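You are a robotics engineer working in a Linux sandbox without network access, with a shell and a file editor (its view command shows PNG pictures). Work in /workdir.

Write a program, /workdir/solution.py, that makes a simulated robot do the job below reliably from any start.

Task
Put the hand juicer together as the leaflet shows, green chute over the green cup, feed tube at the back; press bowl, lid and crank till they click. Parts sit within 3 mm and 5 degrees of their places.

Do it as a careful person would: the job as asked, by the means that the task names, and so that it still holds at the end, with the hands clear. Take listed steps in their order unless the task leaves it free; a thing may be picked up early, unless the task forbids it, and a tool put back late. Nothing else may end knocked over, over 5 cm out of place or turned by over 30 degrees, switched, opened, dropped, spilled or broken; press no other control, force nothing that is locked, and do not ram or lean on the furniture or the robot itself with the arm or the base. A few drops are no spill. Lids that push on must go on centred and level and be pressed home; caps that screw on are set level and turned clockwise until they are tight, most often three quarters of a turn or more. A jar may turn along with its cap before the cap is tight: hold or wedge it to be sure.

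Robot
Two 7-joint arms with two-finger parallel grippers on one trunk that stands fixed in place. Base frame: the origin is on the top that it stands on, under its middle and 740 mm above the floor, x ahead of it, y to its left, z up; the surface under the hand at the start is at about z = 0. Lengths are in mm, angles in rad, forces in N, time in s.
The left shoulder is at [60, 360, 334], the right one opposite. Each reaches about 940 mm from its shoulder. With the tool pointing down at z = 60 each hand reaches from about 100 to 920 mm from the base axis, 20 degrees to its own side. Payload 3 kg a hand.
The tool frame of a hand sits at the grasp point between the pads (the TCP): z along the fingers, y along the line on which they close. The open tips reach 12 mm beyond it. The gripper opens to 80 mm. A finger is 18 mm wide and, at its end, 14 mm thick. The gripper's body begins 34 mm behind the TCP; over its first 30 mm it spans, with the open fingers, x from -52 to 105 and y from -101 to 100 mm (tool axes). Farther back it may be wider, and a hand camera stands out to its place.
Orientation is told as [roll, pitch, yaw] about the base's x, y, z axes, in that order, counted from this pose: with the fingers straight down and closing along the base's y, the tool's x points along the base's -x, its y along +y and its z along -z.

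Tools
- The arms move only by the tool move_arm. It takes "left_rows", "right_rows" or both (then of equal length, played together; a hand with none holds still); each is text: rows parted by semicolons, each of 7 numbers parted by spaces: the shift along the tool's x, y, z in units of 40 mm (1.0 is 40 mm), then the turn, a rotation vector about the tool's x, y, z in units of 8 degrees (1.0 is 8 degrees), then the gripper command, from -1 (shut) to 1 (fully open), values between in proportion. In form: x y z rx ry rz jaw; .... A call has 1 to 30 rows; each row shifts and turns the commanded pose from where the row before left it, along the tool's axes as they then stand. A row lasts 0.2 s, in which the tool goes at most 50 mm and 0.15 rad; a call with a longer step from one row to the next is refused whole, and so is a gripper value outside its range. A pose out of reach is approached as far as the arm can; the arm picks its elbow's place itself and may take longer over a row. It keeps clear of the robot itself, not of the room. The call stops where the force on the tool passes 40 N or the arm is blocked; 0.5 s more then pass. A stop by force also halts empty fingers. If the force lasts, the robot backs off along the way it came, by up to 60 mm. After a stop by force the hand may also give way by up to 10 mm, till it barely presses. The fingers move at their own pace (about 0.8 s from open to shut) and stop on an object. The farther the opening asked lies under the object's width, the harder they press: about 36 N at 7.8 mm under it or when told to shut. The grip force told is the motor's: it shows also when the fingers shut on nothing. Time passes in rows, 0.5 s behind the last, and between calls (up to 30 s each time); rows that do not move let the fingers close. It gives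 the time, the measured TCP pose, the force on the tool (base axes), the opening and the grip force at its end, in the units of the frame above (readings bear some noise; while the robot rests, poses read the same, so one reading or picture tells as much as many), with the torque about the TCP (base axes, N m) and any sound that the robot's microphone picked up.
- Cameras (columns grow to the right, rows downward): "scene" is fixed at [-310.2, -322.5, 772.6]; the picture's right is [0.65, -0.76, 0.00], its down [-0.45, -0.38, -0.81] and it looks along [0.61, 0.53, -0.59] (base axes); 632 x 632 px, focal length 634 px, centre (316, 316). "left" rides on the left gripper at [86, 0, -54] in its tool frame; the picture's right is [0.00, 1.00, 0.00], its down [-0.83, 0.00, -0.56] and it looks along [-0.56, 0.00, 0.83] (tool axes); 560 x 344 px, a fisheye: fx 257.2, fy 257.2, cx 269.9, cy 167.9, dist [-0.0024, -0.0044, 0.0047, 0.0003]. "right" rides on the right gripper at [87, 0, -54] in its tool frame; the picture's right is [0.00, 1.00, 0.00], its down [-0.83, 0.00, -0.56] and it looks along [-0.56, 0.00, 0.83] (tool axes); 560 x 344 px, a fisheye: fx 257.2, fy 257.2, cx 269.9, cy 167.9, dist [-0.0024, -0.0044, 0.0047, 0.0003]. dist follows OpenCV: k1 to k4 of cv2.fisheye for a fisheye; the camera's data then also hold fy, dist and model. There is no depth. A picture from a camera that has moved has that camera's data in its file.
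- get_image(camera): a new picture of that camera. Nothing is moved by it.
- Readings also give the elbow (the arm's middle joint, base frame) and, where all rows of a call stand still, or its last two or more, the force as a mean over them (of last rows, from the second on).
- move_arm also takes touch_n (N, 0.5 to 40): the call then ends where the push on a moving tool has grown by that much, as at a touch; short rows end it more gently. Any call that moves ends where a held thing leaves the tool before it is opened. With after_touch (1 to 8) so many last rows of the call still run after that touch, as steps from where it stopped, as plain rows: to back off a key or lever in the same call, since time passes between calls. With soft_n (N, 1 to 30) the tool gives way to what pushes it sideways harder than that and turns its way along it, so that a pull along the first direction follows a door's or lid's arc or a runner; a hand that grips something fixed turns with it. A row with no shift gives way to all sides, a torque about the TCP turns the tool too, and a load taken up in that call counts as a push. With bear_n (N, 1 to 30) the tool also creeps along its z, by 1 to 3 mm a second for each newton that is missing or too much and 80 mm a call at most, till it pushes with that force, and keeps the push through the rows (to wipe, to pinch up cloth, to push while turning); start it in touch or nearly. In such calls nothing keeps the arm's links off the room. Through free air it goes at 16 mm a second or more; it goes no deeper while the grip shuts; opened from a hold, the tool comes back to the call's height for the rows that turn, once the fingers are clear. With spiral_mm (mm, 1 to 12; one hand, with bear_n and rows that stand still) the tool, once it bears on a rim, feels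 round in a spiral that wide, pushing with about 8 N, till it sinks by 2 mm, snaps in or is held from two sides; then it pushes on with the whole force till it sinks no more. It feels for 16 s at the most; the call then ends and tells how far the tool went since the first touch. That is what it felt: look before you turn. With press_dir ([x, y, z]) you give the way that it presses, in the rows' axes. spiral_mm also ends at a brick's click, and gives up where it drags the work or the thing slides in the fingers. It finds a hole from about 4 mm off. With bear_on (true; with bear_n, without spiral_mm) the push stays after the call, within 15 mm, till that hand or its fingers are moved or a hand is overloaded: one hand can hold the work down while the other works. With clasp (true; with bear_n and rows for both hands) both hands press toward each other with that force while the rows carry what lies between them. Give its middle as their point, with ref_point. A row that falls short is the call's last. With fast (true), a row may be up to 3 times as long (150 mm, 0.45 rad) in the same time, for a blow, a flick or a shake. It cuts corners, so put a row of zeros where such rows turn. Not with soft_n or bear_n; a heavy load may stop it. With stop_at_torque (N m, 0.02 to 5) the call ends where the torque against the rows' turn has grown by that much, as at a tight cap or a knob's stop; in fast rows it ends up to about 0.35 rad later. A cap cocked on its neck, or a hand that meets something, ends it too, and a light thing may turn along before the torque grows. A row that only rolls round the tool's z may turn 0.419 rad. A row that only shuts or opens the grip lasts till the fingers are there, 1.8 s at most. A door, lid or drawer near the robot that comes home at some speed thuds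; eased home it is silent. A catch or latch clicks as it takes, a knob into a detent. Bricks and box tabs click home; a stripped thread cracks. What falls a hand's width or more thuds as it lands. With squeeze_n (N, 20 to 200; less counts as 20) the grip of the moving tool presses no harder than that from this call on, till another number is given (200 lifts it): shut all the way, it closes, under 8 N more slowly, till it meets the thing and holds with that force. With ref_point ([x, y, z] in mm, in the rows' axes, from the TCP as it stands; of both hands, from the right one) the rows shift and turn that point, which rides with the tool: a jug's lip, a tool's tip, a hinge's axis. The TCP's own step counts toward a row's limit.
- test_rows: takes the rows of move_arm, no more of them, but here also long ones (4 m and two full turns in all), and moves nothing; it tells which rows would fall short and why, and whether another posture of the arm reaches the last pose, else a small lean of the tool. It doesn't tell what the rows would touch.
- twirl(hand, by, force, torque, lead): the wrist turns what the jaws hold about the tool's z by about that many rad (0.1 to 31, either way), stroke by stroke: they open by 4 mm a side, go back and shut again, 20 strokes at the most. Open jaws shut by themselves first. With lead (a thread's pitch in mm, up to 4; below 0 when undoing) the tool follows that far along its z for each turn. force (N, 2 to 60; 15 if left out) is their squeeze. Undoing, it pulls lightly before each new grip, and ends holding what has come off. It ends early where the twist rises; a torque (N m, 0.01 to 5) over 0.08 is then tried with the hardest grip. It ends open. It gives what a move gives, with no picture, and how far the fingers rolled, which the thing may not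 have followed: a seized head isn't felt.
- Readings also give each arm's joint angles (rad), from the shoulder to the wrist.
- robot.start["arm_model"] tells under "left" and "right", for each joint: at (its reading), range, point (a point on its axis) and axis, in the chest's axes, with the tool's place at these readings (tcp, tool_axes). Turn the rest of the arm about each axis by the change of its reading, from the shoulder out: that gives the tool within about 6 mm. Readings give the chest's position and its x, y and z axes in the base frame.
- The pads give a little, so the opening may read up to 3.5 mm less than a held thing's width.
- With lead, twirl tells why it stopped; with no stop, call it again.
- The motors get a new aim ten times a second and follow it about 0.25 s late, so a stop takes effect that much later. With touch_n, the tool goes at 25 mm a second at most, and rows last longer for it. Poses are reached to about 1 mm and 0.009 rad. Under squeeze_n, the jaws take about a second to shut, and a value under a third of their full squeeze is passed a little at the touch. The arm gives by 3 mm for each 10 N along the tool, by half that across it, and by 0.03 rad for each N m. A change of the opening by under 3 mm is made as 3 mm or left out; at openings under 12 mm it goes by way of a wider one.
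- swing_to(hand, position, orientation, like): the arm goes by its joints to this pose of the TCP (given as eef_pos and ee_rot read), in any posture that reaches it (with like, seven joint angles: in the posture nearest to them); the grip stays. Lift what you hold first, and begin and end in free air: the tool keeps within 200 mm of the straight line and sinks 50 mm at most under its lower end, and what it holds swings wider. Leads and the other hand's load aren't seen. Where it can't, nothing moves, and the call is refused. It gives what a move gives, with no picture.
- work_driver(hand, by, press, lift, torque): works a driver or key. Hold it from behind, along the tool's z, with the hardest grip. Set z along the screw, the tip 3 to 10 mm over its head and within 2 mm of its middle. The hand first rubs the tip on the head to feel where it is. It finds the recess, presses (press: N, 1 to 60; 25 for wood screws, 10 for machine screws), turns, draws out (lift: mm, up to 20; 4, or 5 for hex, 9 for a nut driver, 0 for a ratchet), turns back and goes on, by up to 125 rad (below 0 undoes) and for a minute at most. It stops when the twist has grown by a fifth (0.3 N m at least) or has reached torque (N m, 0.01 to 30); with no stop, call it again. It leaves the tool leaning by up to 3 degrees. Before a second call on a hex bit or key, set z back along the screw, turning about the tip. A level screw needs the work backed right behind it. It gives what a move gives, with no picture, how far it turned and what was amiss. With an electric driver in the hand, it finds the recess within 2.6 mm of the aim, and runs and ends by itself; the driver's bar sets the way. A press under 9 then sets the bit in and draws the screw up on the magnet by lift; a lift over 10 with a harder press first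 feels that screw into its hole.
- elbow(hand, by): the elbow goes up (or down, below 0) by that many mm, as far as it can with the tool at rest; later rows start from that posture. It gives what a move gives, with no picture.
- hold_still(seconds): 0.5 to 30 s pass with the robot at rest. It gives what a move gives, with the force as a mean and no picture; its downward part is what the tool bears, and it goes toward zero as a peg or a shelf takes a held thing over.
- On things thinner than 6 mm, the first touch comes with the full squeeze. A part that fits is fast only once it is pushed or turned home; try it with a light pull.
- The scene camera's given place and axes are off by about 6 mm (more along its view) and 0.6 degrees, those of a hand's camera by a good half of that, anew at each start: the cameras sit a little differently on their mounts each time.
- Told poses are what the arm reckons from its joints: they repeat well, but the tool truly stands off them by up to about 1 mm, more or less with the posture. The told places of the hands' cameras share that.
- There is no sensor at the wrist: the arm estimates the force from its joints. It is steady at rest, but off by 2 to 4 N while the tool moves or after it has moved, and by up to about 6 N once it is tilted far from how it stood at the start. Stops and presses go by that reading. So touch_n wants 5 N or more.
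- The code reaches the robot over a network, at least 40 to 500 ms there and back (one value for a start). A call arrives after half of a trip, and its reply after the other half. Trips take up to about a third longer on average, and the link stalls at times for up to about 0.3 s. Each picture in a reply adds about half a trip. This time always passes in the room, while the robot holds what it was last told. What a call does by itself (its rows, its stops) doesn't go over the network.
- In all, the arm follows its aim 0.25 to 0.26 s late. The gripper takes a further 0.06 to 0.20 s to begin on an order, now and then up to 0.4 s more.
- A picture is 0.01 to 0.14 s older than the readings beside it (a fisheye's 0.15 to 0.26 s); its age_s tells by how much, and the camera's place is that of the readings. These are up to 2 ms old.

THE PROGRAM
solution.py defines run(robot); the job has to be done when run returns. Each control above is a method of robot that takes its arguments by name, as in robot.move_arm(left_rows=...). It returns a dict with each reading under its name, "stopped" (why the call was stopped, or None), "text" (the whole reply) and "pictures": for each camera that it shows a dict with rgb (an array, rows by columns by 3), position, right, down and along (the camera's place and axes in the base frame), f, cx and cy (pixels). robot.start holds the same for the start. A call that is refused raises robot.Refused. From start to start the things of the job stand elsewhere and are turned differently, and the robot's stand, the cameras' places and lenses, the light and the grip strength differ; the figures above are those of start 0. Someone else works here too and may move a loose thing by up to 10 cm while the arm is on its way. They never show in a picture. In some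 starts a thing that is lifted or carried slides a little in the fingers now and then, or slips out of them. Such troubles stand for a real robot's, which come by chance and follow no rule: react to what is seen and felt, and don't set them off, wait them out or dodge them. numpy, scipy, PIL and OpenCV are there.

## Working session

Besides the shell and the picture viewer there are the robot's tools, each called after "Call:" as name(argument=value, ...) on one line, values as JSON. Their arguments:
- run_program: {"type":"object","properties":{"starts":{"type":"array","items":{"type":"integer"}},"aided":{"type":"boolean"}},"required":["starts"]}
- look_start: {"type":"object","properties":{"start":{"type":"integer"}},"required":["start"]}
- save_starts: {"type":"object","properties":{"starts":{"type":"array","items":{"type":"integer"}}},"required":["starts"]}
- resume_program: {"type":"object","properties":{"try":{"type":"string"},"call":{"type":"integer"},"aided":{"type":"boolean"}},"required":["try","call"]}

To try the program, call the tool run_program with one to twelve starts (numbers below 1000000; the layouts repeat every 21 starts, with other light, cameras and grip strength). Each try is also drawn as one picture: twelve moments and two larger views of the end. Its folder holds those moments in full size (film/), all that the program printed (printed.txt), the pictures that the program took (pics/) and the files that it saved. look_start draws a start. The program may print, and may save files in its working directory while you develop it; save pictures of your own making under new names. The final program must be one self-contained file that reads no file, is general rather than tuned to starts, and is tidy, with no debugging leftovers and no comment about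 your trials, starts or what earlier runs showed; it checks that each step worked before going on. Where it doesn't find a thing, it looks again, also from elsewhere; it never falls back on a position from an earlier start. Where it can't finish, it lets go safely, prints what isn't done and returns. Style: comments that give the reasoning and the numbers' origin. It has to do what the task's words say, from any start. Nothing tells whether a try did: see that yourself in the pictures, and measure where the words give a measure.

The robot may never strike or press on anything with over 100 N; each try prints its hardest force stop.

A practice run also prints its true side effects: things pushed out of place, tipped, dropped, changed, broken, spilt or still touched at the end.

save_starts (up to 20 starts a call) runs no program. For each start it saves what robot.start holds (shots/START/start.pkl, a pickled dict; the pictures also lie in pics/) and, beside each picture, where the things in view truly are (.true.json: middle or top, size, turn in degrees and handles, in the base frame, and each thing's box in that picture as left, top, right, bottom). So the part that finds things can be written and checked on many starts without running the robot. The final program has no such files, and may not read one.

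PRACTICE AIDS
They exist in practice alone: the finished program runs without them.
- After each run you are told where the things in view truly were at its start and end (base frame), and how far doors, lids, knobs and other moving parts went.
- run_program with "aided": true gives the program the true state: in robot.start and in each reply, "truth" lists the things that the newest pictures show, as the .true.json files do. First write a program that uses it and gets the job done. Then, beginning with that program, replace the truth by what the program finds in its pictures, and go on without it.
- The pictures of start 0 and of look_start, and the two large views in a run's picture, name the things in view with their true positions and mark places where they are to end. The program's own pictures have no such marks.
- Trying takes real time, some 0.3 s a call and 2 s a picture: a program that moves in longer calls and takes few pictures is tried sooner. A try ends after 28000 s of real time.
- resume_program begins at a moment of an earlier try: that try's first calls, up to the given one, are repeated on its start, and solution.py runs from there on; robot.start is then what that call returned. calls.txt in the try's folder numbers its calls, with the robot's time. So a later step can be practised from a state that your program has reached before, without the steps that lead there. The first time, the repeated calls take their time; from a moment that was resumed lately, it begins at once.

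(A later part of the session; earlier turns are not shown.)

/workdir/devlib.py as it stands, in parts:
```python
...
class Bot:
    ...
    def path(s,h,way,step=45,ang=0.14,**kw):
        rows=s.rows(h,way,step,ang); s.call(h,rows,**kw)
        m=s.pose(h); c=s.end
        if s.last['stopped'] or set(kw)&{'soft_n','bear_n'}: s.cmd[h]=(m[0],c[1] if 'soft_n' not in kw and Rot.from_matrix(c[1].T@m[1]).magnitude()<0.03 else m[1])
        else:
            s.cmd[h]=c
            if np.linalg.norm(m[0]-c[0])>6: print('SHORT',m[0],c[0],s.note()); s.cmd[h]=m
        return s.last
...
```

```bash
cd /workdir && ls && cat solution.py && cat devjob.py && cat build.py && wc -l src/*
```

```text
__pycache__
build.py
data.py
devjob.py
devlib.py
dv.py
ed.py
lib.py
log.txt
mont.py
ov.py
par.sh
pics
runs
rz.py
shots
sm.py
solution.py
src
start0
tmp
vis.py
import sys; sys.path.insert(0,'/workdir')
import devjob
def run(robot): devjob.run(robot,'/workdir/runs/036_start176/state_crank.pkl',knock={'crank':('green cup',9,45)})
"""dev wrapper: logs, saves views and state"""
import sys,pickle,time,os,traceback
sys.path.insert(0,'/workdir')
import lib
from lib import *
from data import NAMES
LOG=open('log.txt','a')
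def log(*a): print(*a,file=LOG,flush=True)
f1=lambda a,n=1: ' '.join('%.*f'%(n,x) for x in np.ravel(a))
class Spy:
    def __init__(s,robot,n=0): s.r=robot; s.n=n; s.start=robot.start; s.Refused=robot.Refused; s.truth={NAMES.get(t['name'],t['name']):t for t in robot.start.get('truth') or []}; s.pics=0; s.swings=0; s.clock=0
    def __getattr__(s,k):
        if k.startswith('__'): raise AttributeError(k)
        def call(**kw):
            s.n+=1
            try: r=getattr(s.r,k)(**kw)
            except s.Refused as e:
                log('      REFUSED #%d'%s.n,k,f1(kw.get('position',[]),0),str(e)[:100]); raise
            s.clock=r.get('clock',s.clock)
            for t in r.get('truth') or []: s.truth[NAMES.get(t['name'],t['name'])]=t
            if k=='move_arm':
                h='left' if 'left_rows' in kw else 'right'; o={a:b for a,b in kw.items() if not a.endswith('rows') and a!='press_dir'}
                if o or r['stopped'] or 'heard' in r or any('leant' in a or 'of reach' in a for a in r): log('      #%d t%.0f'%(s.n,s.clock),h[0],o,'pos',f1(r[h+'_eef_pos']),'F',f1(r[h+'_ft_force']),'w %.1f'%r[h+'_width'],(r['stopped'] or '').replace('the force on the tool changed by as much as was asked','TOUCH').split('; the comm')[0][:150],r.get('heard',''),[a for a in r if 'reach' in a or 'leant' in a or 'spiral' in a or 'sank' in a])
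            if k=='swing_to':
                h=kw['hand']; q=np.array(r[h+'_joint angles']); dq=np.abs(q-kw['like']).max(); s.swings+=1
                if r['stopped'] or dq>0.35 or 'heard' in r: log('      #%d t%.0f swing'%(s.n,s.clock),h[0],f1(kw['position'],0),'dq %.2f'%dq,'w %.1f'%r[h+'_width'],(r['stopped'] or '')[:120],r.get('heard',''),'swung')
            if k=='test_rows' and any('fall short' in a for a in r): log('      #%d test:'%s.n,r['text'][:200].replace('\n',' / '))
            return r
        return call
def true_frame(spy,n):
    t=spy.truth.get(n)
    if not t: return None
    s=SHAPES[n]; f=yawed(np.radians(t['yaw']),t['centre'])
    return shifted(f,-f[:3,:3]@(s.middle if n in('bowl','crank') else s.middle*(0,0,1)))
def err(spy,n,frame):
    T=true_frame(spy,n)
    if T is None: return ''
    if n=='crank' or tilt_of(frame)>0.3: return 'err '+f1(apply(frame,SHAPES[n].middle)-spy.truth[n]['centre'])
    return 'err '+f1((frame-T)[:3,3])+(' y%.1f'%np.degrees(wrap(yaw_of(frame)-yaw_of(T))) if n in CORES else '')
SPY=[None]; JOB=[None]; VIEWS=[]; LAST=[0,0]; DROP={}; KNOCK={}
_look=Arm.look
def look(arm):
    v=_look(arm); k=len(VIEWS); v.id=k; VIEWS.append(1)
    pickle.dump(dict(picture={a:b for a,b in v.picture.items()},width=v.width,side=arm.side,fix=arm.mount.fix,cast=arm.mount.cast,told=arm.mount.told,things=dict(JOB[0].things),truth=dict(SPY[0].truth)),open('v%03d.pkl'%k,'wb'))
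    return v
Arm.look=look
_Fit=Fit.__init__
def fit_init(s,views,shape,frame,sigmas,axes=None,others=(),carried=False):
    _Fit(s,views,shape,frame,sigmas,axes,others,carried)
    who=sys._getframe(1).f_code.co_name
    if who in('<listcomp>','<genexpr>'): who=sys._getframe(2).f_code.co_name
    if who not in('sighting','fit_near') or sys._getframe(2).f_code.co_name=='locate_juicer' or sys._getframe(3).f_code.co_name=='locate_juicer': log('    fit',who,[getattr(v,'id','') for v in views],'score %.2f shown %.2f'%(s.score,s.shown),'step',f1(s.step[:3]),'/',f1(np.degrees(s.step[3:])))
Fit.__init__=fit_init
_sight=lib.sighting
def sight(views,name,frame,*a,**k):
    f=_sight(views,name,frame,*a,**k); LAST[1]=f.score if f.merit>LAST[0] else LAST[1]; LAST[0]=max(LAST[0],f.merit)
    who=sys._getframe(1).f_code.co_name
    if len(views)<4 and who not in('find','<listcomp>') and (who!='mind_neighbours' or f.merit<0.2): log('    sight',sys._getframe(1).f_code.co_name,name,[v.id for v in views],'merit %.2f score %.2f'%(f.merit,f.score),'at',f1(f.frame[:3,3]),'step',f1(f.step[:3]),err(SPY[0],name,f.frame))
    return f
lib.sighting=sight
class DevJob(Job):
    def save(s,tag):
        spy=SPY[0]
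        for a in s.arms: a.robot=None
        R=s.arms[0].readings; R.pop('pictures',None)
        pl=s.room.places; s.room.places=None; s.held=None
        pickle.dump((s,spy.n,spy.truth),open('state_%s.pkl'%tag.replace(' ','_'),'wb')); s.room.places=pl
        for a in s.arms: a.robot=spy
    def begin(s):
        super().begin()
        for n in SHAPES: log('  found',n,f1(s.things[n][:3,3],0),err(SPY[0],n,s.things[n]))
    def clear_the_way(s):
        log('== clear call %d t%.0f real %.0f'%(SPY[0].n,SPY[0].clock,time.time()-T0)); s.save('clear%d'%SPY[0].n); return super().clear_the_way()
    def find(s,name,views,places,*a):
        t=time.time(); LAST[0]=0; r=super().find(name,views,places,*a)
        if len(views)<16 or len(VIEWS)>18: log('  refind',name,[v.id for v in views][-2:],r,*([f1(s.things[name][:3,3],0),'tilt %.1f'%tilt_of(s.things[name]),err(SPY[0],name,s.things[name]),'m%.2f/%.2f'%tuple(LAST)] if r else []),'%.0fs'%(time.time()-t))
        LAST[0]=0
        return r
    def put(s,last):
        if DROP.get(last.name) and last.spot.is_seat:
            a=last.arm; turn,h=DROP[last.name].pop(0); log('  DROPPING',last.name)
            a.move(shifted(a.aim,h*UP)); a.move(a.aim@pose(turn=turn)); a.grip(80); a.play([[0]*6]*5); a.grip(0)
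            raise Setback('dropped on purpose')
        return super().put(last)
    def advance(s,name,*a):
        if name in KNOCK and name not in s.seated: s.knock(*KNOCK.pop(name))
        if name not in s.seated:
            log('== %s call %d t%.0f real %.0f'%(name,SPY[0].n,SPY[0].clock,time.time()-T0)); s.save(name+'' if not os.path.exists('state_%s.pkl'%name.replace(' ','_')) else name+str(SPY[0].n))
        return super().advance(name,*a)
    def knock(s,name,dist,z):
        """pushes a seated part sideways with shut fingers"""
        log('  KNOCKING',name); S=s.things['stand']; best=None
        for a in s.arms:
            for sgn in (1,-1):
                for yaw in (0,np.pi):
                    x=SEATS[name][0]*1.12; T=[S@tool_at((x,sgn*y,z),yaw+(0 if x>0 else np.pi),p) for p in [-0.8 if yaw else 0.8] for y in (55,41-dist)]
                    c=effort(s.room,s.room.widened(s.room.heights()),a,np.array(T[:1]),0)[0]
                    if best is None or c<best[0]: best=(c,a,T)
        c,a,T=best; log('   knock cost',c)
        if c<np.inf: s.use(a); a.opening=0; s.travel(a,T[0]); a.move(T[1],step=10); a.move(T[0]); a.move(shifted(a.aim,100*UP))
    def inspect(s):
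        log('== inspect call %d t%.0f real %.0f'%(SPY[0].n,SPY[0].clock,time.time()-T0)); s.save('inspect%d'%SPY[0].n); return super().inspect()
    def plan(s,*a,**k):
        t=time.time(); c=super().plan(*a,**k)
        if c:
            n=c.first.name; g=GRIPS[n]+FALLEN_GRIPS.get(n,[])
            log('  plan',n,c.first.arm.side,'grip',(str(g.index(c.first.grip))+'relay'*bool(c.passed)) if c.first.grip in g else 'press','cost %.1f'%c.cost,'lean',f1([tilt_of(h.tool@FINGERS_DOWN) for h in (c.first,c.last)],2),'to',f1(c.last.spot.frame[:3,3],0))
        else: log('  no plan')
        return c
    def in_hand(s):
        v=super().in_hand(); log('    held',err(SPY[0],s.hold.name,v.tool@s.held),'stand',err(SPY[0],'stand',s.things['stand'])); return v
    def unpeg(s,before):
        log('  unpeg tilt %.3f blue %.3f'%(np.arcsin(s.things['crank'][2,0]),before.share_of('blue'))); return super().unpeg(before)
    def sits(s,name,*a,**k):
        try:
            r=super().sits(name,*a,**k)
            if not r: log('  !! NOT SITTING')
            return r
        finally:
            A,B=true_frame(SPY[0],'stand'),true_frame(SPY[0],name)
            if A is not None and B is not None: m=inverse(A@pose(SEATS[name]))@B; log('    TRUE miss',f1(m[:3,3]),'y%.1f'%np.degrees(yaw_of(m)) if name in CORES else '','stand',err(SPY[0],'stand',s.things['stand']))
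_si=Setback.__init__
def si(s,*a): Exception.__init__(s,*a); log('  !!',*a)
Setback.__init__=si
T0=time.time()
def patch(job):
    for k in ('lost','trusted'): job.__dict__.setdefault(k,set())
    for a in job.arms: a.__dict__.setdefault('clicked',False)
    job.__dict__.setdefault('refuted',[]); job.__dict__.setdefault('headroom',12.0)
    job.__dict__.setdefault('tumbled',{'crank'}); job.__dict__.setdefault('hold',None); job.__dict__.setdefault('shaken',False); job.__dict__.setdefault('cleared',False); job.__dict__.setdefault('strayed',np.eye(4))
    for a in job.arms: a.mount.__dict__.setdefault('cast',np.zeros(3,np.float32))
    job.room.__dict__.setdefault('mats',np.zeros(Room.SIZE,bool))
def run(robot,state=None,clear=False,drop=None,knock=None):
    DROP.update(drop or {}); KNOCK.update(knock or {})
    spy=SPY[0]=Spy(robot)
    if state:
        job,spy.n,truth=pickle.load(open(state,'rb')); spy.truth={**truth,**spy.truth}; JOB[0]=job
        job.room.places=Room([]).places
        for a in job.arms:
            a.robot=spy; a.readings.update(robot.start); a.aim=a.tool; a.snags=getattr(a,'snags',[])
        job.begin=lambda:None
        if 'state_clear' not in state or 'clear_cup' in state and not clear: job.cleared=True
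        patch(job)
        if isinstance(job.seated,list): job.seated={n:pose(SEATS[n]) for n in job.seated}
        DevJob.save=lambda s,t:None
    else: job=JOB[0]=DevJob(spy)
    lib.Job=lambda robot:job
    try: lib.run(spy)
    except Exception: log(traceback.format_exc()); print(traceback.format_exc()[-600:])
    log('end t%.0f real %.0f swings %d'%(spy.clock,time.time()-T0,spy.swings))
import glob,sys
def text(): return ''.join(open(f).read() for f in sorted(glob.glob('/workdir/src/*.py'))).rstrip()+'\n'
if __name__=='__main__':
    t=text(); open('/workdir/lib.py','w').write(t)
    if len(sys.argv)>1 and sys.argv[1]=='final': open('/workdir/solution.py','w').write(t)
   121 src/a_head.py
   218 src/b_shapes.py
    76 src/c_models.py
   311 src/d_view.py
   170 src/e_find.py
   195 src/f_arm.py
   175 src/g_room.py
   284 src/h_plan.py
   793 src/i_job.py
  2343 total
```

```bash
cd /workdir && python3 build.py && cat > solution.py <<'E'
import sys; sys.path.insert(0,'/workdir')
import devjob
def run(robot): devjob.run(robot,'/workdir/runs/036_start176/state_crank.pkl',knock={'crank':('green cup',18,45)})
E
cat sm.py; cat ov.py
```

```text
"""sm.py run... : compact summary of log.txt"""
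import sys,re,glob
for d in [d for r in sys.argv[1:] for d in sorted(glob.glob('/workdir/runs/%03d_start%s'%(int(r.split(':')[0]),(r+':*').split(':')[1])))]:
    out=[]; cur=d[14:]+':'; hand=[]
    for l in open(d+'/log.txt'):
        l=l.strip(); w=l.split()
        if not l: continue
        if l.startswith('=='): out.append(cur); m=re.match(r'== (.*) call (\d+)',l); cur='%s#%s'%(m[1][:7],m[2])
        elif l.startswith('found'):
            e=[abs(float(x)) for x in l.split('err')[1].split()[:2]] if 'err' in l else [0]
            if max(e)>4: cur+=' '+l
        elif l.startswith('plan'):
            m=re.match(r'plan (.*) (left|right) grip (\w+) cost (\S+) lean (\S+) (\S+) to (.*)',l)
            if m[3]!='press': cur+=' %s%s%s %.1f/%.1f'%('' if cur.startswith(m[1][:7]) else '['+m[1]+' to '+m[7]+']',m[2][0].upper(),m[3].strip('0'),float(m[5]),float(m[6]))
        elif l.startswith('sight'):
            m=float(l.split('merit')[1].split()[0])
            if m<0.36: cur+=' m%s%.2f(v%s)'%(w[2][:4] if 'neigh' in l else '',m,re.search(r'(\d+)\]',l)[1])
        elif l.startswith('fit in_hand'):
            hand.append((float(w[4]),l.split('step')[1].strip(),w[2]))
        elif l.startswith('held'):
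            b=max(hand); e=[float(x) for x in w[2:5]] if len(w)>5 and w[1]=='err' else [0]
            if b[0]>hand[0][0]+0.08: cur+=' SLID%s(%.2f>%.2f #%d)'%(b[2],hand[0][0],b[0],hand.index(b))
            elif hand[0][0]<0.5: cur+=' hand%s%.2f'%(hand[0][2],hand[0][0])
            if max(map(abs,e))>3.5: cur+=' HERR%s'%e
            hand=[]
        elif l.startswith('fit'):
            s=float(l.split('score')[1].split()[0])
            tag=' %s%s'%(w[1][:4],w[2])
            if (s<0.5 or (w[1]=='calibrate' and s<0.8)) and tag not in cur: cur+=tag+'%.2f'%s
        elif l.startswith('TRUE'):
            v=[float(x.lstrip('y')) for x in l.split('stand')[0].split()[2:]]
            if max(map(abs,v[:2]))>1.6 or (len(v)>3 and abs(v[3])>1.5): cur+=' MISS%s'%v
        elif l.startswith('!!'): cur+=' !!'+l[3:]
        elif l.startswith('#'):
            if 'test:' in l: cur+=' t'
            elif 'spiral' in l: cur+=' spiral'+w[0]
            elif 'snap' in l: cur+=' snap'
            elif 'TOUCH' not in l and ('stopped' in l or not l.endswith('  []')): cur+=' <%s %s>'%(w[0],l.split(' w ')[1][:140])
        elif l.startswith('held'): pass
        elif l.startswith('refind'): cur+=' {'+l+'}'
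        else: cur+=' {'+l[:110]+'}'
    t=' | '.join(out+[cur]); t=re.sub(r'( t){4,}',lambda m:' t*%d'%(len(m[0])//2),t); t=re.sub(r'( \{no plan\}){3,}',lambda m:' np*%d'%(len(m[0])//10),t)
    t=t.replace('(the readings are from after the stop)','').replace('the force on the tool passed its limit at','FORCE').replace('it found no way there; nothing moved','').replace(' approached as far as the arm can','')
    print(t)
"""ov.py run ids [names] : overlay of the things as known at the NEXT view"""
import sys,pickle,glob,os
sys.path.insert(0,'/workdir')
from lib import *
from mont import mont
def rundir(r): return glob.glob('/workdir/runs/%03d_start%s'%(int(str(r).split(':')[0]),(str(r)+':*').split(':')[1]))[0]
def view(r,i):
    d=pickle.load(open(rundir(r)+'/v%03d.pkl'%i,'rb')); m=Mount(); m.fix=d['fix']; m.told=d['told']; m.cast=d.get('cast',m.cast)
    v=View(d['picture'],m,d['width']); v.id=i; v.things=d['things']; v.truth=d['truth']; v.side=d['side']; return v
def draw(v,items,k=1.5,every=3):
    im=cv2.resize(v.rgb,None,fx=k,fy=k,interpolation=cv2.INTER_CUBIC)
    for s,f in items:
        for q in Trace(v,s,f,1,[o for o in items if o[1] is not f]).pixels[::every]: cv2.circle(im,tuple(((q+0.5)*k).astype(int)),0,(255,0,0))
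    return im
if __name__=='__main__':
    r=sys.argv[1]; ids=list(map(int,sys.argv[2].split(','))); k=float(sys.argv[3]) if len(sys.argv)>3 else 1.2; ims=[]
    for i in ids:
        v=view(r,i); th=view(r,i+1).things if os.path.exists(rundir(r)+'/v%03d.pkl'%(i+1)) else v.things
        ims.append(draw(v,[(SHAPES[n],f) for n,f in th.items()],k))
    mont(ims,2 if k>1 else 3,'/workdir/tmp/o.png',1,labels=list(map(str,ids)))
```

Call:
resume_program(try="036_start176", call=418, aided=true)

```text
start 176: the program ran to its end; ended at 627 s after 82 calls; force stops 0; side effects: none; picture: runs/038_start176/film.png
truly, at the start (base frame, mm): juicer stand middle [363.0, 117.0, 58.0], turned -95.0 degrees; clear juice cup middle [347.0, -70.0, 26.0], turned 19.0 degrees; green pulp cup middle [393.0, -150.0, 26.0], turned -93.0 degrees; pip sieve middle [217.0, -123.0, 9.0], turned 34.0 degrees; orange sealing ring middle [478.0, 115.0, 20.0], turned -90.0 degrees; green wiper cage middle [306.0, 355.0, 26.0], turned -81.0 degrees; steel strainer middle [149.0, 49.0, 31.0], turned -88.0 degrees; brown auger middle [232.0, -43.0, 48.0], turned -76.0 degrees; white thrust washer middle [478.0, 40.0, 20.0], turned -90.0 degrees; green pusher middle [572.0, -257.0, 16.0], turned 10.0 degrees; juicing bowl middle [575.0, 367.0, 23.0], turned -91.0 degrees; juicer lid middle [185.0, 212.0, 26.0], turned -149.0 degrees; crank middle [478.0, -71.0, 39.0], turned -90.0 degrees; leaflet middle [643.0, 53.0, 133.0], turned -91.0 degrees; large white ring middle [458.0, -278.0, 20.0], turned -90.0 degrees; large white ring middle [458.0, -342.0, 20.0], turned -90.0 degrees
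truly, at the end (base frame, mm): juicer stand middle [363.0, 117.0, 58.0], turned -95.0 degrees; clear juice cup middle [370.0, 203.0, 38.0], turned 149.0 degrees; green pulp cup middle [354.0, 32.0, 38.0], turned -130.0 degrees; green wiper cage middle [364.0, 117.0, 116.0], turned -100.0 degrees; steel strainer middle [362.0, 117.0, 121.0], turned -62.0 degrees; brown auger middle [363.0, 117.0, 146.0], turned -96.0 degrees; green pusher middle [389.0, 116.0, 176.0], turned 51.0 degrees; juicing bowl middle [363.0, 116.0, 109.0], turned -95.0 degrees; juicer lid middle [363.0, 117.0, 152.0], turned -94.0 degrees; crank middle [358.0, 76.0, 204.0], turned -97.0 degrees; leaflet middle [642.0, -550.0, 133.0], turned -90.0 degrees; large white ring middle [458.0, -342.0, 20.0], turned -90.0 degrees; small white ring middle [393.0, -342.0, 20.0], turned -90.0 degrees
```

```bash
cd /workdir && cut -c1-200 runs/038_start176/log.txt | head -90; cat runs/038_start176/printed.txt
```

```text
  KNOCKING green cup
   knock cost 1.8461319787902464
== crank call 430 t539 real 17
  plan crank right grip 1 cost 1.3 lean 0.00 0.00 to 363 118 176
    sight confirm crank [0] merit 0.43 score 0.58 at 480.2 -27.8 11.0 step 1.3 2.2 0.6 err 1.7 0.4 -0.3
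      #443 t559 r {'touch_n': 6.0} pos 478.7 -109.4 98.1 F 0.5 0.9 -0.3 w 51.8   []
    sight confirm crank [0, 1] merit 0.45 score 0.59 at 478.8 -28.2 11.5 step -1.0 -0.0 1.0 err 0.7 0.4 0.7
      #446 t563 r {'touch_n': 6.0} pos 478.4 -108.9 60.3 F -0.7 -1.4 -0.4 w 51.8   []
      #447 t564 r {'squeeze_n': 200} pos 478.4 -109.0 60.3 F -0.8 -1.6 -0.3 w 21.0   []
  unpeg tilt -0.078 blue 0.119
    fit in_hand [3] score 0.58 shown 0.83 step -0.4 0.1 0.2 / 0.1 0.0 0.1
    fit in_hand [3] score 0.58 shown 0.84 step -0.7 0.1 0.4 / 0.0 -0.2 0.0
    fit in_hand [3] score 0.58 shown 0.84 step -0.6 0.1 0.3 / 0.0 -14.4 0.0
    fit in_hand [3] score 0.58 shown 0.83 step -0.7 0.1 0.4 / 0.0 14.0 0.1
    fit in_hand [3] score 0.41 shown 0.89 step 4.6 0.1 -1.8 / 0.0 8.0 -0.3
    fit in_hand [3] score 0.48 shown 0.85 step 2.2 0.0 -7.8 / -0.0 5.3 -0.4
    held err 1.1 0.1 0.9 stand err 0.0 0.5 0.5 y0.4
    fit fit_near [3] score 0.63 shown 1.00 step -0.2 0.2 -0.1 / 0.0 -0.2 -0.1
    fit in_hand [4] score 0.61 shown 0.83 step -0.2 0.0 0.1 / 0.0 -0.1 -0.0
    fit in_hand [4] score 0.61 shown 0.83 step -0.5 0.0 0.3 / 0.0 -0.5 -0.1
    held err 0.9 0.5 0.8 stand err 0.2 0.7 -0.1 y0.3
    fit fit_near [4] score 0.63 shown 0.95 step 0.2 0.0 0.5 / 0.1 -0.1 -0.2
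      #459 t579 r {'touch_n': 6.0} pos 356.0 41.7 239.6 F 0.1 -1.2 -0.8 w 21.0   []
      #460 t580 r {'touch_n': 6.0} pos 356.2 42.1 230.0 F 0.8 -0.7 -0.3 w 21.0   []
    fit fit_near [5] score 0.63 shown 0.92 step -0.2 0.2 0.3 / 0.1 -0.2 0.2
    fit sits [5] score 0.62 shown 1.00 step 1.0 0.5 0.7 / 0.1 1.4 -1.7
    TRUE miss 1.1 0.3 -0.5 y-1.0 stand err 0.4 0.6 0.3 y0.2
  plan crank right grip press cost 1.6 lean 0.02 0.02 to 364 117 177
    fit fit_near [6] score 0.50 shown 1.00 step 0.7 0.6 -1.3 / 0.2 0.2 0.5
      #475 t598 r {'touch_n': 22} pos 362.6 118.5 218.1 F -0.5 0.0 -1.1 w 0.0 stopped in row 6 (right hand): TOUCH snap []
== inspect call 476 t598 real 80
    fit fit_near [7, 8] score 0.60 shown 1.00 step -0.1 0.3 -0.0 / 0.1 0.2 -0.4
    fit fit_near [7, 8] score 0.59 shown 0.90 step -0.3 0.0 0.1 / 0.1 0.3 0.0
    fit sits [7, 8] score 0.71 shown 0.88 step 0.7 -0.6 -1.2 / 0.1 0.1 -0.0
    TRUE miss 0.8 -1.4 0.1  stand err 1.3 0.2 0.1 y0.4
    fit fit_near [9, 10] score 0.51 shown 1.00 step -0.1 0.3 0.3 / 0.4 0.1 -0.4
    fit fit_near [9, 10] score 0.53 shown 0.91 step -0.0 0.1 0.3 / 0.4 0.2 0.1
    fit sits [9, 10] score 0.59 shown 0.76 step 0.1 -1.8 -0.6 / 0.1 -0.1 -0.0
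    TRUE miss -0.5 -1.6 0.1  stand err 1.7 0.3 0.3 y0.0
end t627 real 120 swings 19
```

```bash
cd /workdir && sed -n 1,330p src/i_job.py
```

```text
# ---------------------------------------------------------------------------------------------
# The job

# Where each arm waits, and from where it looks over the bench: bearing, radius, height and pitch.
# The right arm has a wall at its side, so it waits straight ahead.
PARKING = {"left": (1.9, 450, 460), "right": (-0.1, 400, 460)}
LOOKOUTS = {"left": [(0.85, 400, 320, 0.7), (0.15, 450, 320, 0.5), (-0.45, 450, 320, 0.6), (-1.0, 400, 320, 0.7)],
            "right": [(0.3, 380, 320, 0.95), (0.3, 460, 320, 0.5), (0.7, 620, 320, 0.45), (1.15, 620, 320, 0.6),
                      (0.95, 400, 320, 0.7)]}
BENCH = lattice(spread(-20, 660, 4), spread(-330, 770, 4), [0])
# Things that can't be mistaken come first, since the place of each one is barred to the rest.
SEARCH_ORDER = ["stand", "lid", "bowl", "cage", "strainer", "auger", "green cup", "pusher", "ring", "washer",
                "crank", "clear cup", "sieve"]
# True sightings have a merit of 0.2 and more from the lookouts, and of 0.3 and more from half as far.
LEAST_MERIT, SURE_MERIT = 0.15, 0.27
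# From close by a shape that is truly there scores 0.5 and more, but a clear or dark one in poor light as
# little as 0.35. Clutter gives up to 0.35, and another kit's ring of much the same size up to 0.43.
POOR_SCORE, SURE_SCORE, RING_SCORE = 0.3, 0.42, 0.46
# Someone else may move a thing by up to 100 mm, and one that falls may roll twice as far.
MOVED, ROLLED = 130.0, 260.0
# A carry that costs more than this is cramped or strained enough to be worth a regrasp.
AWKWARD = 6.0
# The force reading is off by up to 4 N on the move.
TOUCH = 6.0
# Where a part that doesn't go in is tried next. The tightest fit, the crank's, catches from 1.5 mm off.
FEELING = np.vstack([np.zeros((2, 3)), 2.2 * heading(np.arange(6) * np.pi / 3),
                     3.8 * heading((np.arange(6) + 0.5) * np.pi / 3)])
# These drop into place by themselves once they are threaded past a shoulder, 14 mm above the ring's seat
# and 24 mm above the washer's. So they may be let go this far above it.
THREADED = {"ring": 12.5, "washer": 18.0}
# The heights at which the feet of the cups and the sieve pass under the bowl's outlets.
DUCKING = {"clear cup": 16.0, "green cup": 16.0, "sieve": 68.0}
# A thing may end 50 mm and 30 degrees out of place. The stand is shifted by this much at the most, since
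# it also creeps by up to 5 mm as the parts go on.
STRAY_MM, STRAY_RAD = 40.0, 0.42
# So many moves, failed or not, are spent on one part before the job is given up.
PATIENCE = 16


class Setback(Exception):
    """A step went wrong, and has to be planned anew."""


def two(looks):
    return [next(looks), next(looks)]


class Job:
    def __init__(self, robot):
        readings = dict(robot.start)
        self.arms = [Arm(robot, side, readings) for side in HANDS]
        self.room = Room([arm.kinematics.shoulder * (1, 1, 0) for arm in self.arms])
        self.things = self.room.things
        # The poses, in the stand's frame, of the parts that are on it.
        self.seated = {}
        # Things that aren't where they were last seen, and things that were after all.
        self.lost, self.trusted = set(), set()
        # A part's name, a place at which a close look didn't bear it out, and how much credit is left to that.
        self.refuted = []
        # Parts that may lie in any way: the crank, and what has fallen or been knocked.
        self.tumbled = {"crank"}
        # Whether the way has been cleared, and whether the cups are due for a check.
        self.cleared = self.shaken = False
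        # By how much the stand has been shifted, in its own frame.
        self.strayed = np.eye(4)
        # The arm at work, the hold in which it has a part, and that part's pose in the hand.
        self.busy = self.hold = self.held = None
        self.headroom = 12.0

    # -- Getting about ----------------------------------------------------------------------------

    def load(self, arm):
        """The name of the part that an arm holds, if any."""
        return self.hold.name if self.hold and self.hold.arm is arm else None

    def route(self, arm, goal):
        """Poses that lead up and round to above a goal."""
        carried, load = finger_points(arm.opening), self.load(arm)
        if load:
            carried = np.vstack([carried, apply(self.held, self.room.clouds[load][::4])])
        # Things may have been moved, so the hand stays above all loose parts, and widely above the juicer.
        tops = np.maximum(self.room.widened(self.room.heights(without=load))[-1], TALLEST_PART) + self.headroom
        if "stand" in self.things:
            around = length(self.room.places - self.things["stand"][:3, 3]) < MOVED
            tops[around] = np.maximum(tops[around], tops[self.room.cells(self.things["stand"][:3, 3])])

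        def rise(start, end):
            angles = arm.kinematics.between(start, end)
            points = [apply(arm.kinematics.chain(angles)[0], carried), arm.kinematics.hull(angles)]
            return self.room.depth(tops, np.hstack(points)).max()

        ends = [shifted(end, rise(end, end) * UP) for end in (arm.aim, goal)]
        way, hand = arm.kinematics.stages(*ends, 24), np.vstack([carried, BODY])
        # The robot doesn't know what the hand holds, and would brush the other arm's foot with it.
        if self.room.gaps(apply(arm.kinematics.stages(*ends, 2), hand)).min() < 25:
            way, pushes = arm.kinematics.stages(*ends, 7), lattice(spread(0, 300, 15), [0], [0])
            for stage in way[1:-1]:
                stage[:3, 3] += pushes[np.argmax(self.room.gaps(apply(stage, hand) + pushes[:, None]).min(1) > 30)]
        # The swing's bulge would carry the hand toward the leaflets and the wall.
        way[:, 0, 3] = np.minimum(way[:, 0, 3], max(*way[[0, -1], 0, 3], 440))
        rises = np.pad([rise(start, end) for start, end in zip(way, way[1:])], 1)
        return shifted(way, np.maximum(rises[:-1], rises[1:])[:, None] * UP)

    def approach(self, arm, goal):
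        """Goes up and round to above a goal. Returns whether it got there."""
        for index, stage in enumerate(self.route(arm, goal)):
            (arm.swing if index else arm.move)(stage)
            if arm.readings["stopped"] or length((arm.tool - stage)[:3, 3]) > 20:
                return False
        return True

    def travel(self, arm, goal):
        """Goes to a goal or, with a part in the hand, to above it."""
        if (name := self.load(arm)) and (detour := self.room.detour(name, frame := arm.aim @ self.held)).any():
            lifted = shifted(arm.aim, max(DUCKING[name] - frame[2, 3], 0) * UP)
            arm.move(lifted, shifted(lifted, detour), step=8)
        if self.approach(arm, goal) and (self.load(arm) or arm.move(goal)):
            return
        trouble = arm.readings["stopped"] or ""
        if "left the tool" in trouble:
            raise Setback(f"the {self.load(arm)} has slipped out")
        # Whatever stopped the arm isn't on the map, so later ways lead higher.
        self.headroom += 30 * bool(trouble)
        arm.snags.append(goal)
        raise Setback(f"the {arm.side} arm didn't get to {np.round(goal[:3, 3])}")

    def park(self, arm):
        if length((arm.tool - (station := arm.station(*PARKING[arm.side])))[:3, 3]) > 20:
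            self.travel(arm, station)

    def use(self, arm):
        """Parks the other arm, so that this one has the bench to itself."""
        self.park(self.arms[1 - self.arms.index(arm)])
        self.busy = arm

    # -- Finding the parts ------------------------------------------------------------------------

    def survey(self):
        """Pairs of views of the whole bench."""
        views = []
        for arm in self.arms:
            self.use(arm)
            arm.opening = FULLY_OPEN
            own = []
            for lookout in LOOKOUTS[arm.side]:
                # The pair is 56 mm apart, which gives depths to about 6 mm.
                self.travel(arm, arm.station(*lookout) @ pose((0, -28, 0)))
                own.append(arm.look())
                arm.move(arm.aim @ pose((0, 56, 0)))
                own.append(arm.look())
            arm.mount.calibrate(own)
            views += own
        return views

    def looks(self, name, points):
        """Views of some points on or round a thing, each from another side. The first are those in which
        the other things hide the least."""
        middle = points.mean(0)
        # Nearer than this, the hand would be among the things, or the points wouldn't fit in the picture.
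        nearest = 190 + 1.1 * length(points - middle).max()
        stations = lattice(nearest * np.array([1, 1.3, 1.6]), spread(0, 2 * np.pi, 0.53)[1:], (-0.3, 0, 0.4, 0.8))
        tools = np.array([tool_at(middle, yaw, pitch) @ pose(-CAMERA - far * GAZE) for far, yaw, pitch in stations])
        lines = np.reshape(np.broadcast_arrays(points, apply(tools, [CAMERA])), (2, -1, 3))
        hidden = np.zeros(lines.shape[1], bool)
        for shape, frame in self.others(name):
            hidden |= shape.hides(*apply(inverse(frame), lines))
        maps, sights = self.room.widened(self.room.heights()), tools[:, :3, :3] @ GAZE
        costs = np.array([effort(self.room, maps, arm, tools, FULLY_OPEN) for arm in self.arms])
        costs += 8 * hidden.reshape(len(tools), -1).mean(1) + stations[:, 0] / 80
        for _ in range(20):
            ways = [length(rotvec(inverse(arm.aim) @ tools)) / 3 + (arm is not self.busy) for arm in self.arms]
            side, index = np.unravel_index((costs + ways).argmin(), costs.shape)
            if costs[side, index] == np.inf:
                break
            self.use(arm := self.arms[side])
            arm.opening = FULLY_OPEN
            costs[side] += kinship(tools, tools[index])
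            costs[side, index] = np.inf
            if arm.reaches(self.route(arm, tools[index])) and self.approach(arm, tools[index]):
                costs[:, sights @ sights[index] > np.cos(0.35)] = np.inf
                yield arm.look()
        while True:
            yield self.busy.look()

    def looks_at(self, name):
        return self.looks(name, apply(self.things[name], SHAPES[name].sparse[0]))

    def look_round(self, name, place):
        """Two views of the table round a place."""
        return two(self.looks(name, place * (1, 1, 0) + lattice(spread(-100, 100, 50), spread(-100, 100, 50), [20])))

    def step_aside(self, arm, tool, maps, by):
        """Takes the hand to one side of a pose, for a look from there. Returns whether it got there."""
        sides = tool @ np.array([pose((0, side, 0)) for side in (-by, by)])
        costs = effort(self.room, maps, arm, sides, arm.opening)
        return costs.min() < np.inf and self.approach(arm, sides[costs.argmin()])

    def middle(self, name):
        return apply(self.things[name], SHAPES[name].middle)

    def near(self, name, radius):
        return BENCH[length(BENCH[:, :2] - self.middle(name)[:2]) < radius]

    def others(self, *names):
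        return [(SHAPES[other], frame) for other, frame in self.things.items() if other not in {*names, *self.lost}]

    def unclaimed(self, name, views):
        """The views in which to look for a part. One that may lie in any way fits the other parts' edges too well."""
        return [view.without(self.others(name)) for view in views] if name in self.tumbled else views

    def find(self, name, views, places, least=LEAST_MERIT):
        """Looks for a thing at the places, and notes where it is. Returns whether it was found."""
        if name == "stand" and name in self.things:
            return self.locate_juicer(views, places)
        shape, tumbled, cells = SHAPES[name], name in self.tumbled, self.room.cells(places)
        taken = self.room.footprint(self.things.keys() - {name, *self.lost}, 6)[cells]
        groups = [places[~taken]]
        if tumbled and name in self.things:
            # It may have come to lie against something or on top of it. Such places teem with false
            # matches, which mustn't crowd out those on the open table.
            tops, flat = self.room.heights(without=name)[cells], self.room.fixed[cells] <= BOARD
            taken |= tops > 0
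            groups = [places[~taken], np.vstack([places[taken & flat], (places + tops[:, None] * UP)[(tops > 0) & flat]]),
                      places[~flat & (tops < TALLEST_PART)]]
        views = self.unclaimed(name, views)
        some = views[::2] if len(views) > 8 else views
        frames = [frame for group, count in zip(groups, (6, 4, 2))
                  for frame in candidates(some, name, group, tumbled, self.room.homeliness, count)]
        if name in self.things:
            frames += [self.things[name], refined(some, name, self.things[name][None], tumbled)]
        fits = [sighting(nearest, name, frame, others=self.others(name), tumbled=tumbled)
                for frame in frames if (nearest := showing(views, shape, frame, 6))]
        for fit in fits if name in self.things else ():
            # The leaflet's drawings fit well, but the part would stick in the leaflet. This only counts
            # against a pose, since a part that was missed at first is on the map itself.
            fit.merit *= max(1 - 2 * self.room.buried(name, fit.frame), 0.45)
            fit.merit *= np.prod([trust for other, place, trust in self.refuted
                                  if other == name and length(place - fit.frame[:3, 3]) < 25])
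        fits = [fit for fit in fits if fit.merit > least]
        if fits:
            self.things[name] = max(fits, key=lambda fit: fit.merit * self.room.homeliness(fit.frame[:3, 3])).frame
        return bool(fits)

    def locate_juicer(self, views, places, hiding=()):
        """Fits the stand with all that is on it: where it was, since it slides a little whenever a part is
        guided onto it, and failing that at the places. Returns whether it was found."""
        juicer = joined([(SHAPES[name], frame) for name, frame in self.with_stand(np.eye(4)).items()])
        yaw = yaw_of(self.things["stand"])

        def fit_near(frame, doubt):
            # The stand looks much the same turned half round, but it won't have been turned so far.
            level = yawed(yaw + wrap(2 * (yaw_of(frame) - yaw)) / 2, frame[:3, 3] * (1, 1, 0))
            # Its height and tilt are left a little free, to take up the camera's errors.
            return Fit(views, juicer, level, [doubt, doubt, 0.7, 0.003, 0.003, doubt / 130], others=hiding)

        def is_sure(fit):
            # A chance match is less likely just where the stand was.
            unmoved = length((fit.frame - self.things["stand"])[:3, 3]) < 4
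            return fit.score > SURE_SCORE - 0.06 * unmoved and fit.shown > 0.12

        fit = fit_near(self.things["stand"], 2)
        if fit.score < SURE_SCORE + 0.08:
            fits = [fit, *(fit_near(frame, 6) for frame in [self.things["stand"], *candidates(views, "stand", places)])]
            fit = max(fits, key=lambda fit: (is_sure(fit), fit.score * min(fit.shown / 0.4, 1)))
        # A glimpse shows that it is still there, but is a poorer measure than the earlier pictures.
        if fit.score > SURE_SCORE and fit.shown > 0.3:
            self.things.update(self.with_stand(fit.frame))
        return is_sure(fit)

    def check_stand(self, views):
        if not self.locate_juicer(views, self.near("stand", MOVED)):
            self.lost.add("stand")
            raise Setback("the stand isn't where it was")

    def begin(self):
        for arm in self.arms:
            # The hands start close to the back wall, where they have no room to turn.
            x, _, z = arm.aim[:3, 3]
            arm.move(shifted(arm.aim, (min(500 - x, 0), 0, 380 - z)))
        views = self.survey()
        for name in SEARCH_ORDER:
            self.find(name, views, BENCH) or self.comb(name)
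            if name == "stand":
                self.room.learn_ground(views)
        self.room.learn_heights(views)

    def comb(self, name):
        """Looks for a thing all over the bench, from other places than the lookouts."""
        self.refuted.clear()
        for point in lattice((400, 200), (100, 350, -150, 600), [0]):
            if self.find(name, self.look_round(name, point), BENCH[length(BENCH - point) < 300]):
                return
        raise Setback(f"the {name} can't be found")

    def recover(self):
        """Finds what is lost: from close by if that does, else from farther off."""
        for name in sorted(self.lost, key=SEARCH_ORDER.index):
            last = self.middle(name)
            views = self.look_round(name, last)
            if not self.find(name, views, self.near(name, ROLLED if name in self.tumbled else 1.3 * MOVED), SURE_MERIT):
                if name != "stand":
                    self.tumbled.add(name)
                self.find(name, views + self.survey(), BENCH) or self.comb(name)
            self.lost.remove(name)
            (self.trusted.add if length(self.middle(name) - last) < 6 else self.trusted.discard)(name)

    def confirm(self, name, views, doubt):
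        """Makes sure that a thing lies where it is thought to, and refines that pose."""
        expected, tumbled, scores = self.middle(name), name in self.tumbled, []
        # What a wider search has led back to is the best there is, however poorly it shows.
        least = POOR_SCORE if name in self.trusted else RING_SCORE if name == "ring" else SURE_SCORE
        for doubt in (doubt, 2):
            fit = sighting(self.unclaimed(name, views), name, self.things[name], doubt, self.others(name), tumbled)
            scores.append(min(fit.score, fit.last_score + 0.04, fit.merit / 0.43))
            if scores[-1] > least:
                self.things[name] = fit.frame
                return
            # It may have been moved between two pictures.
            views = views[-1:]
            if not self.find(name, views, self.near(name, MOVED)):
                break
            # From here it may show too poorly to tell, so it gets a look from straight above first.
            if length(self.middle(name) - expected) > 25:
                self.trusted.discard(name)
                raise Setback(f"the {name} has moved")
        self.refuted.append((name, self.things[name][:3, 3], min(max(scores) / 0.5, 1) ** 2))
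        self.lost.add(name)
        raise Setback(f"the {name} isn't where it was")

    def mind_neighbours(self, name, view):
```

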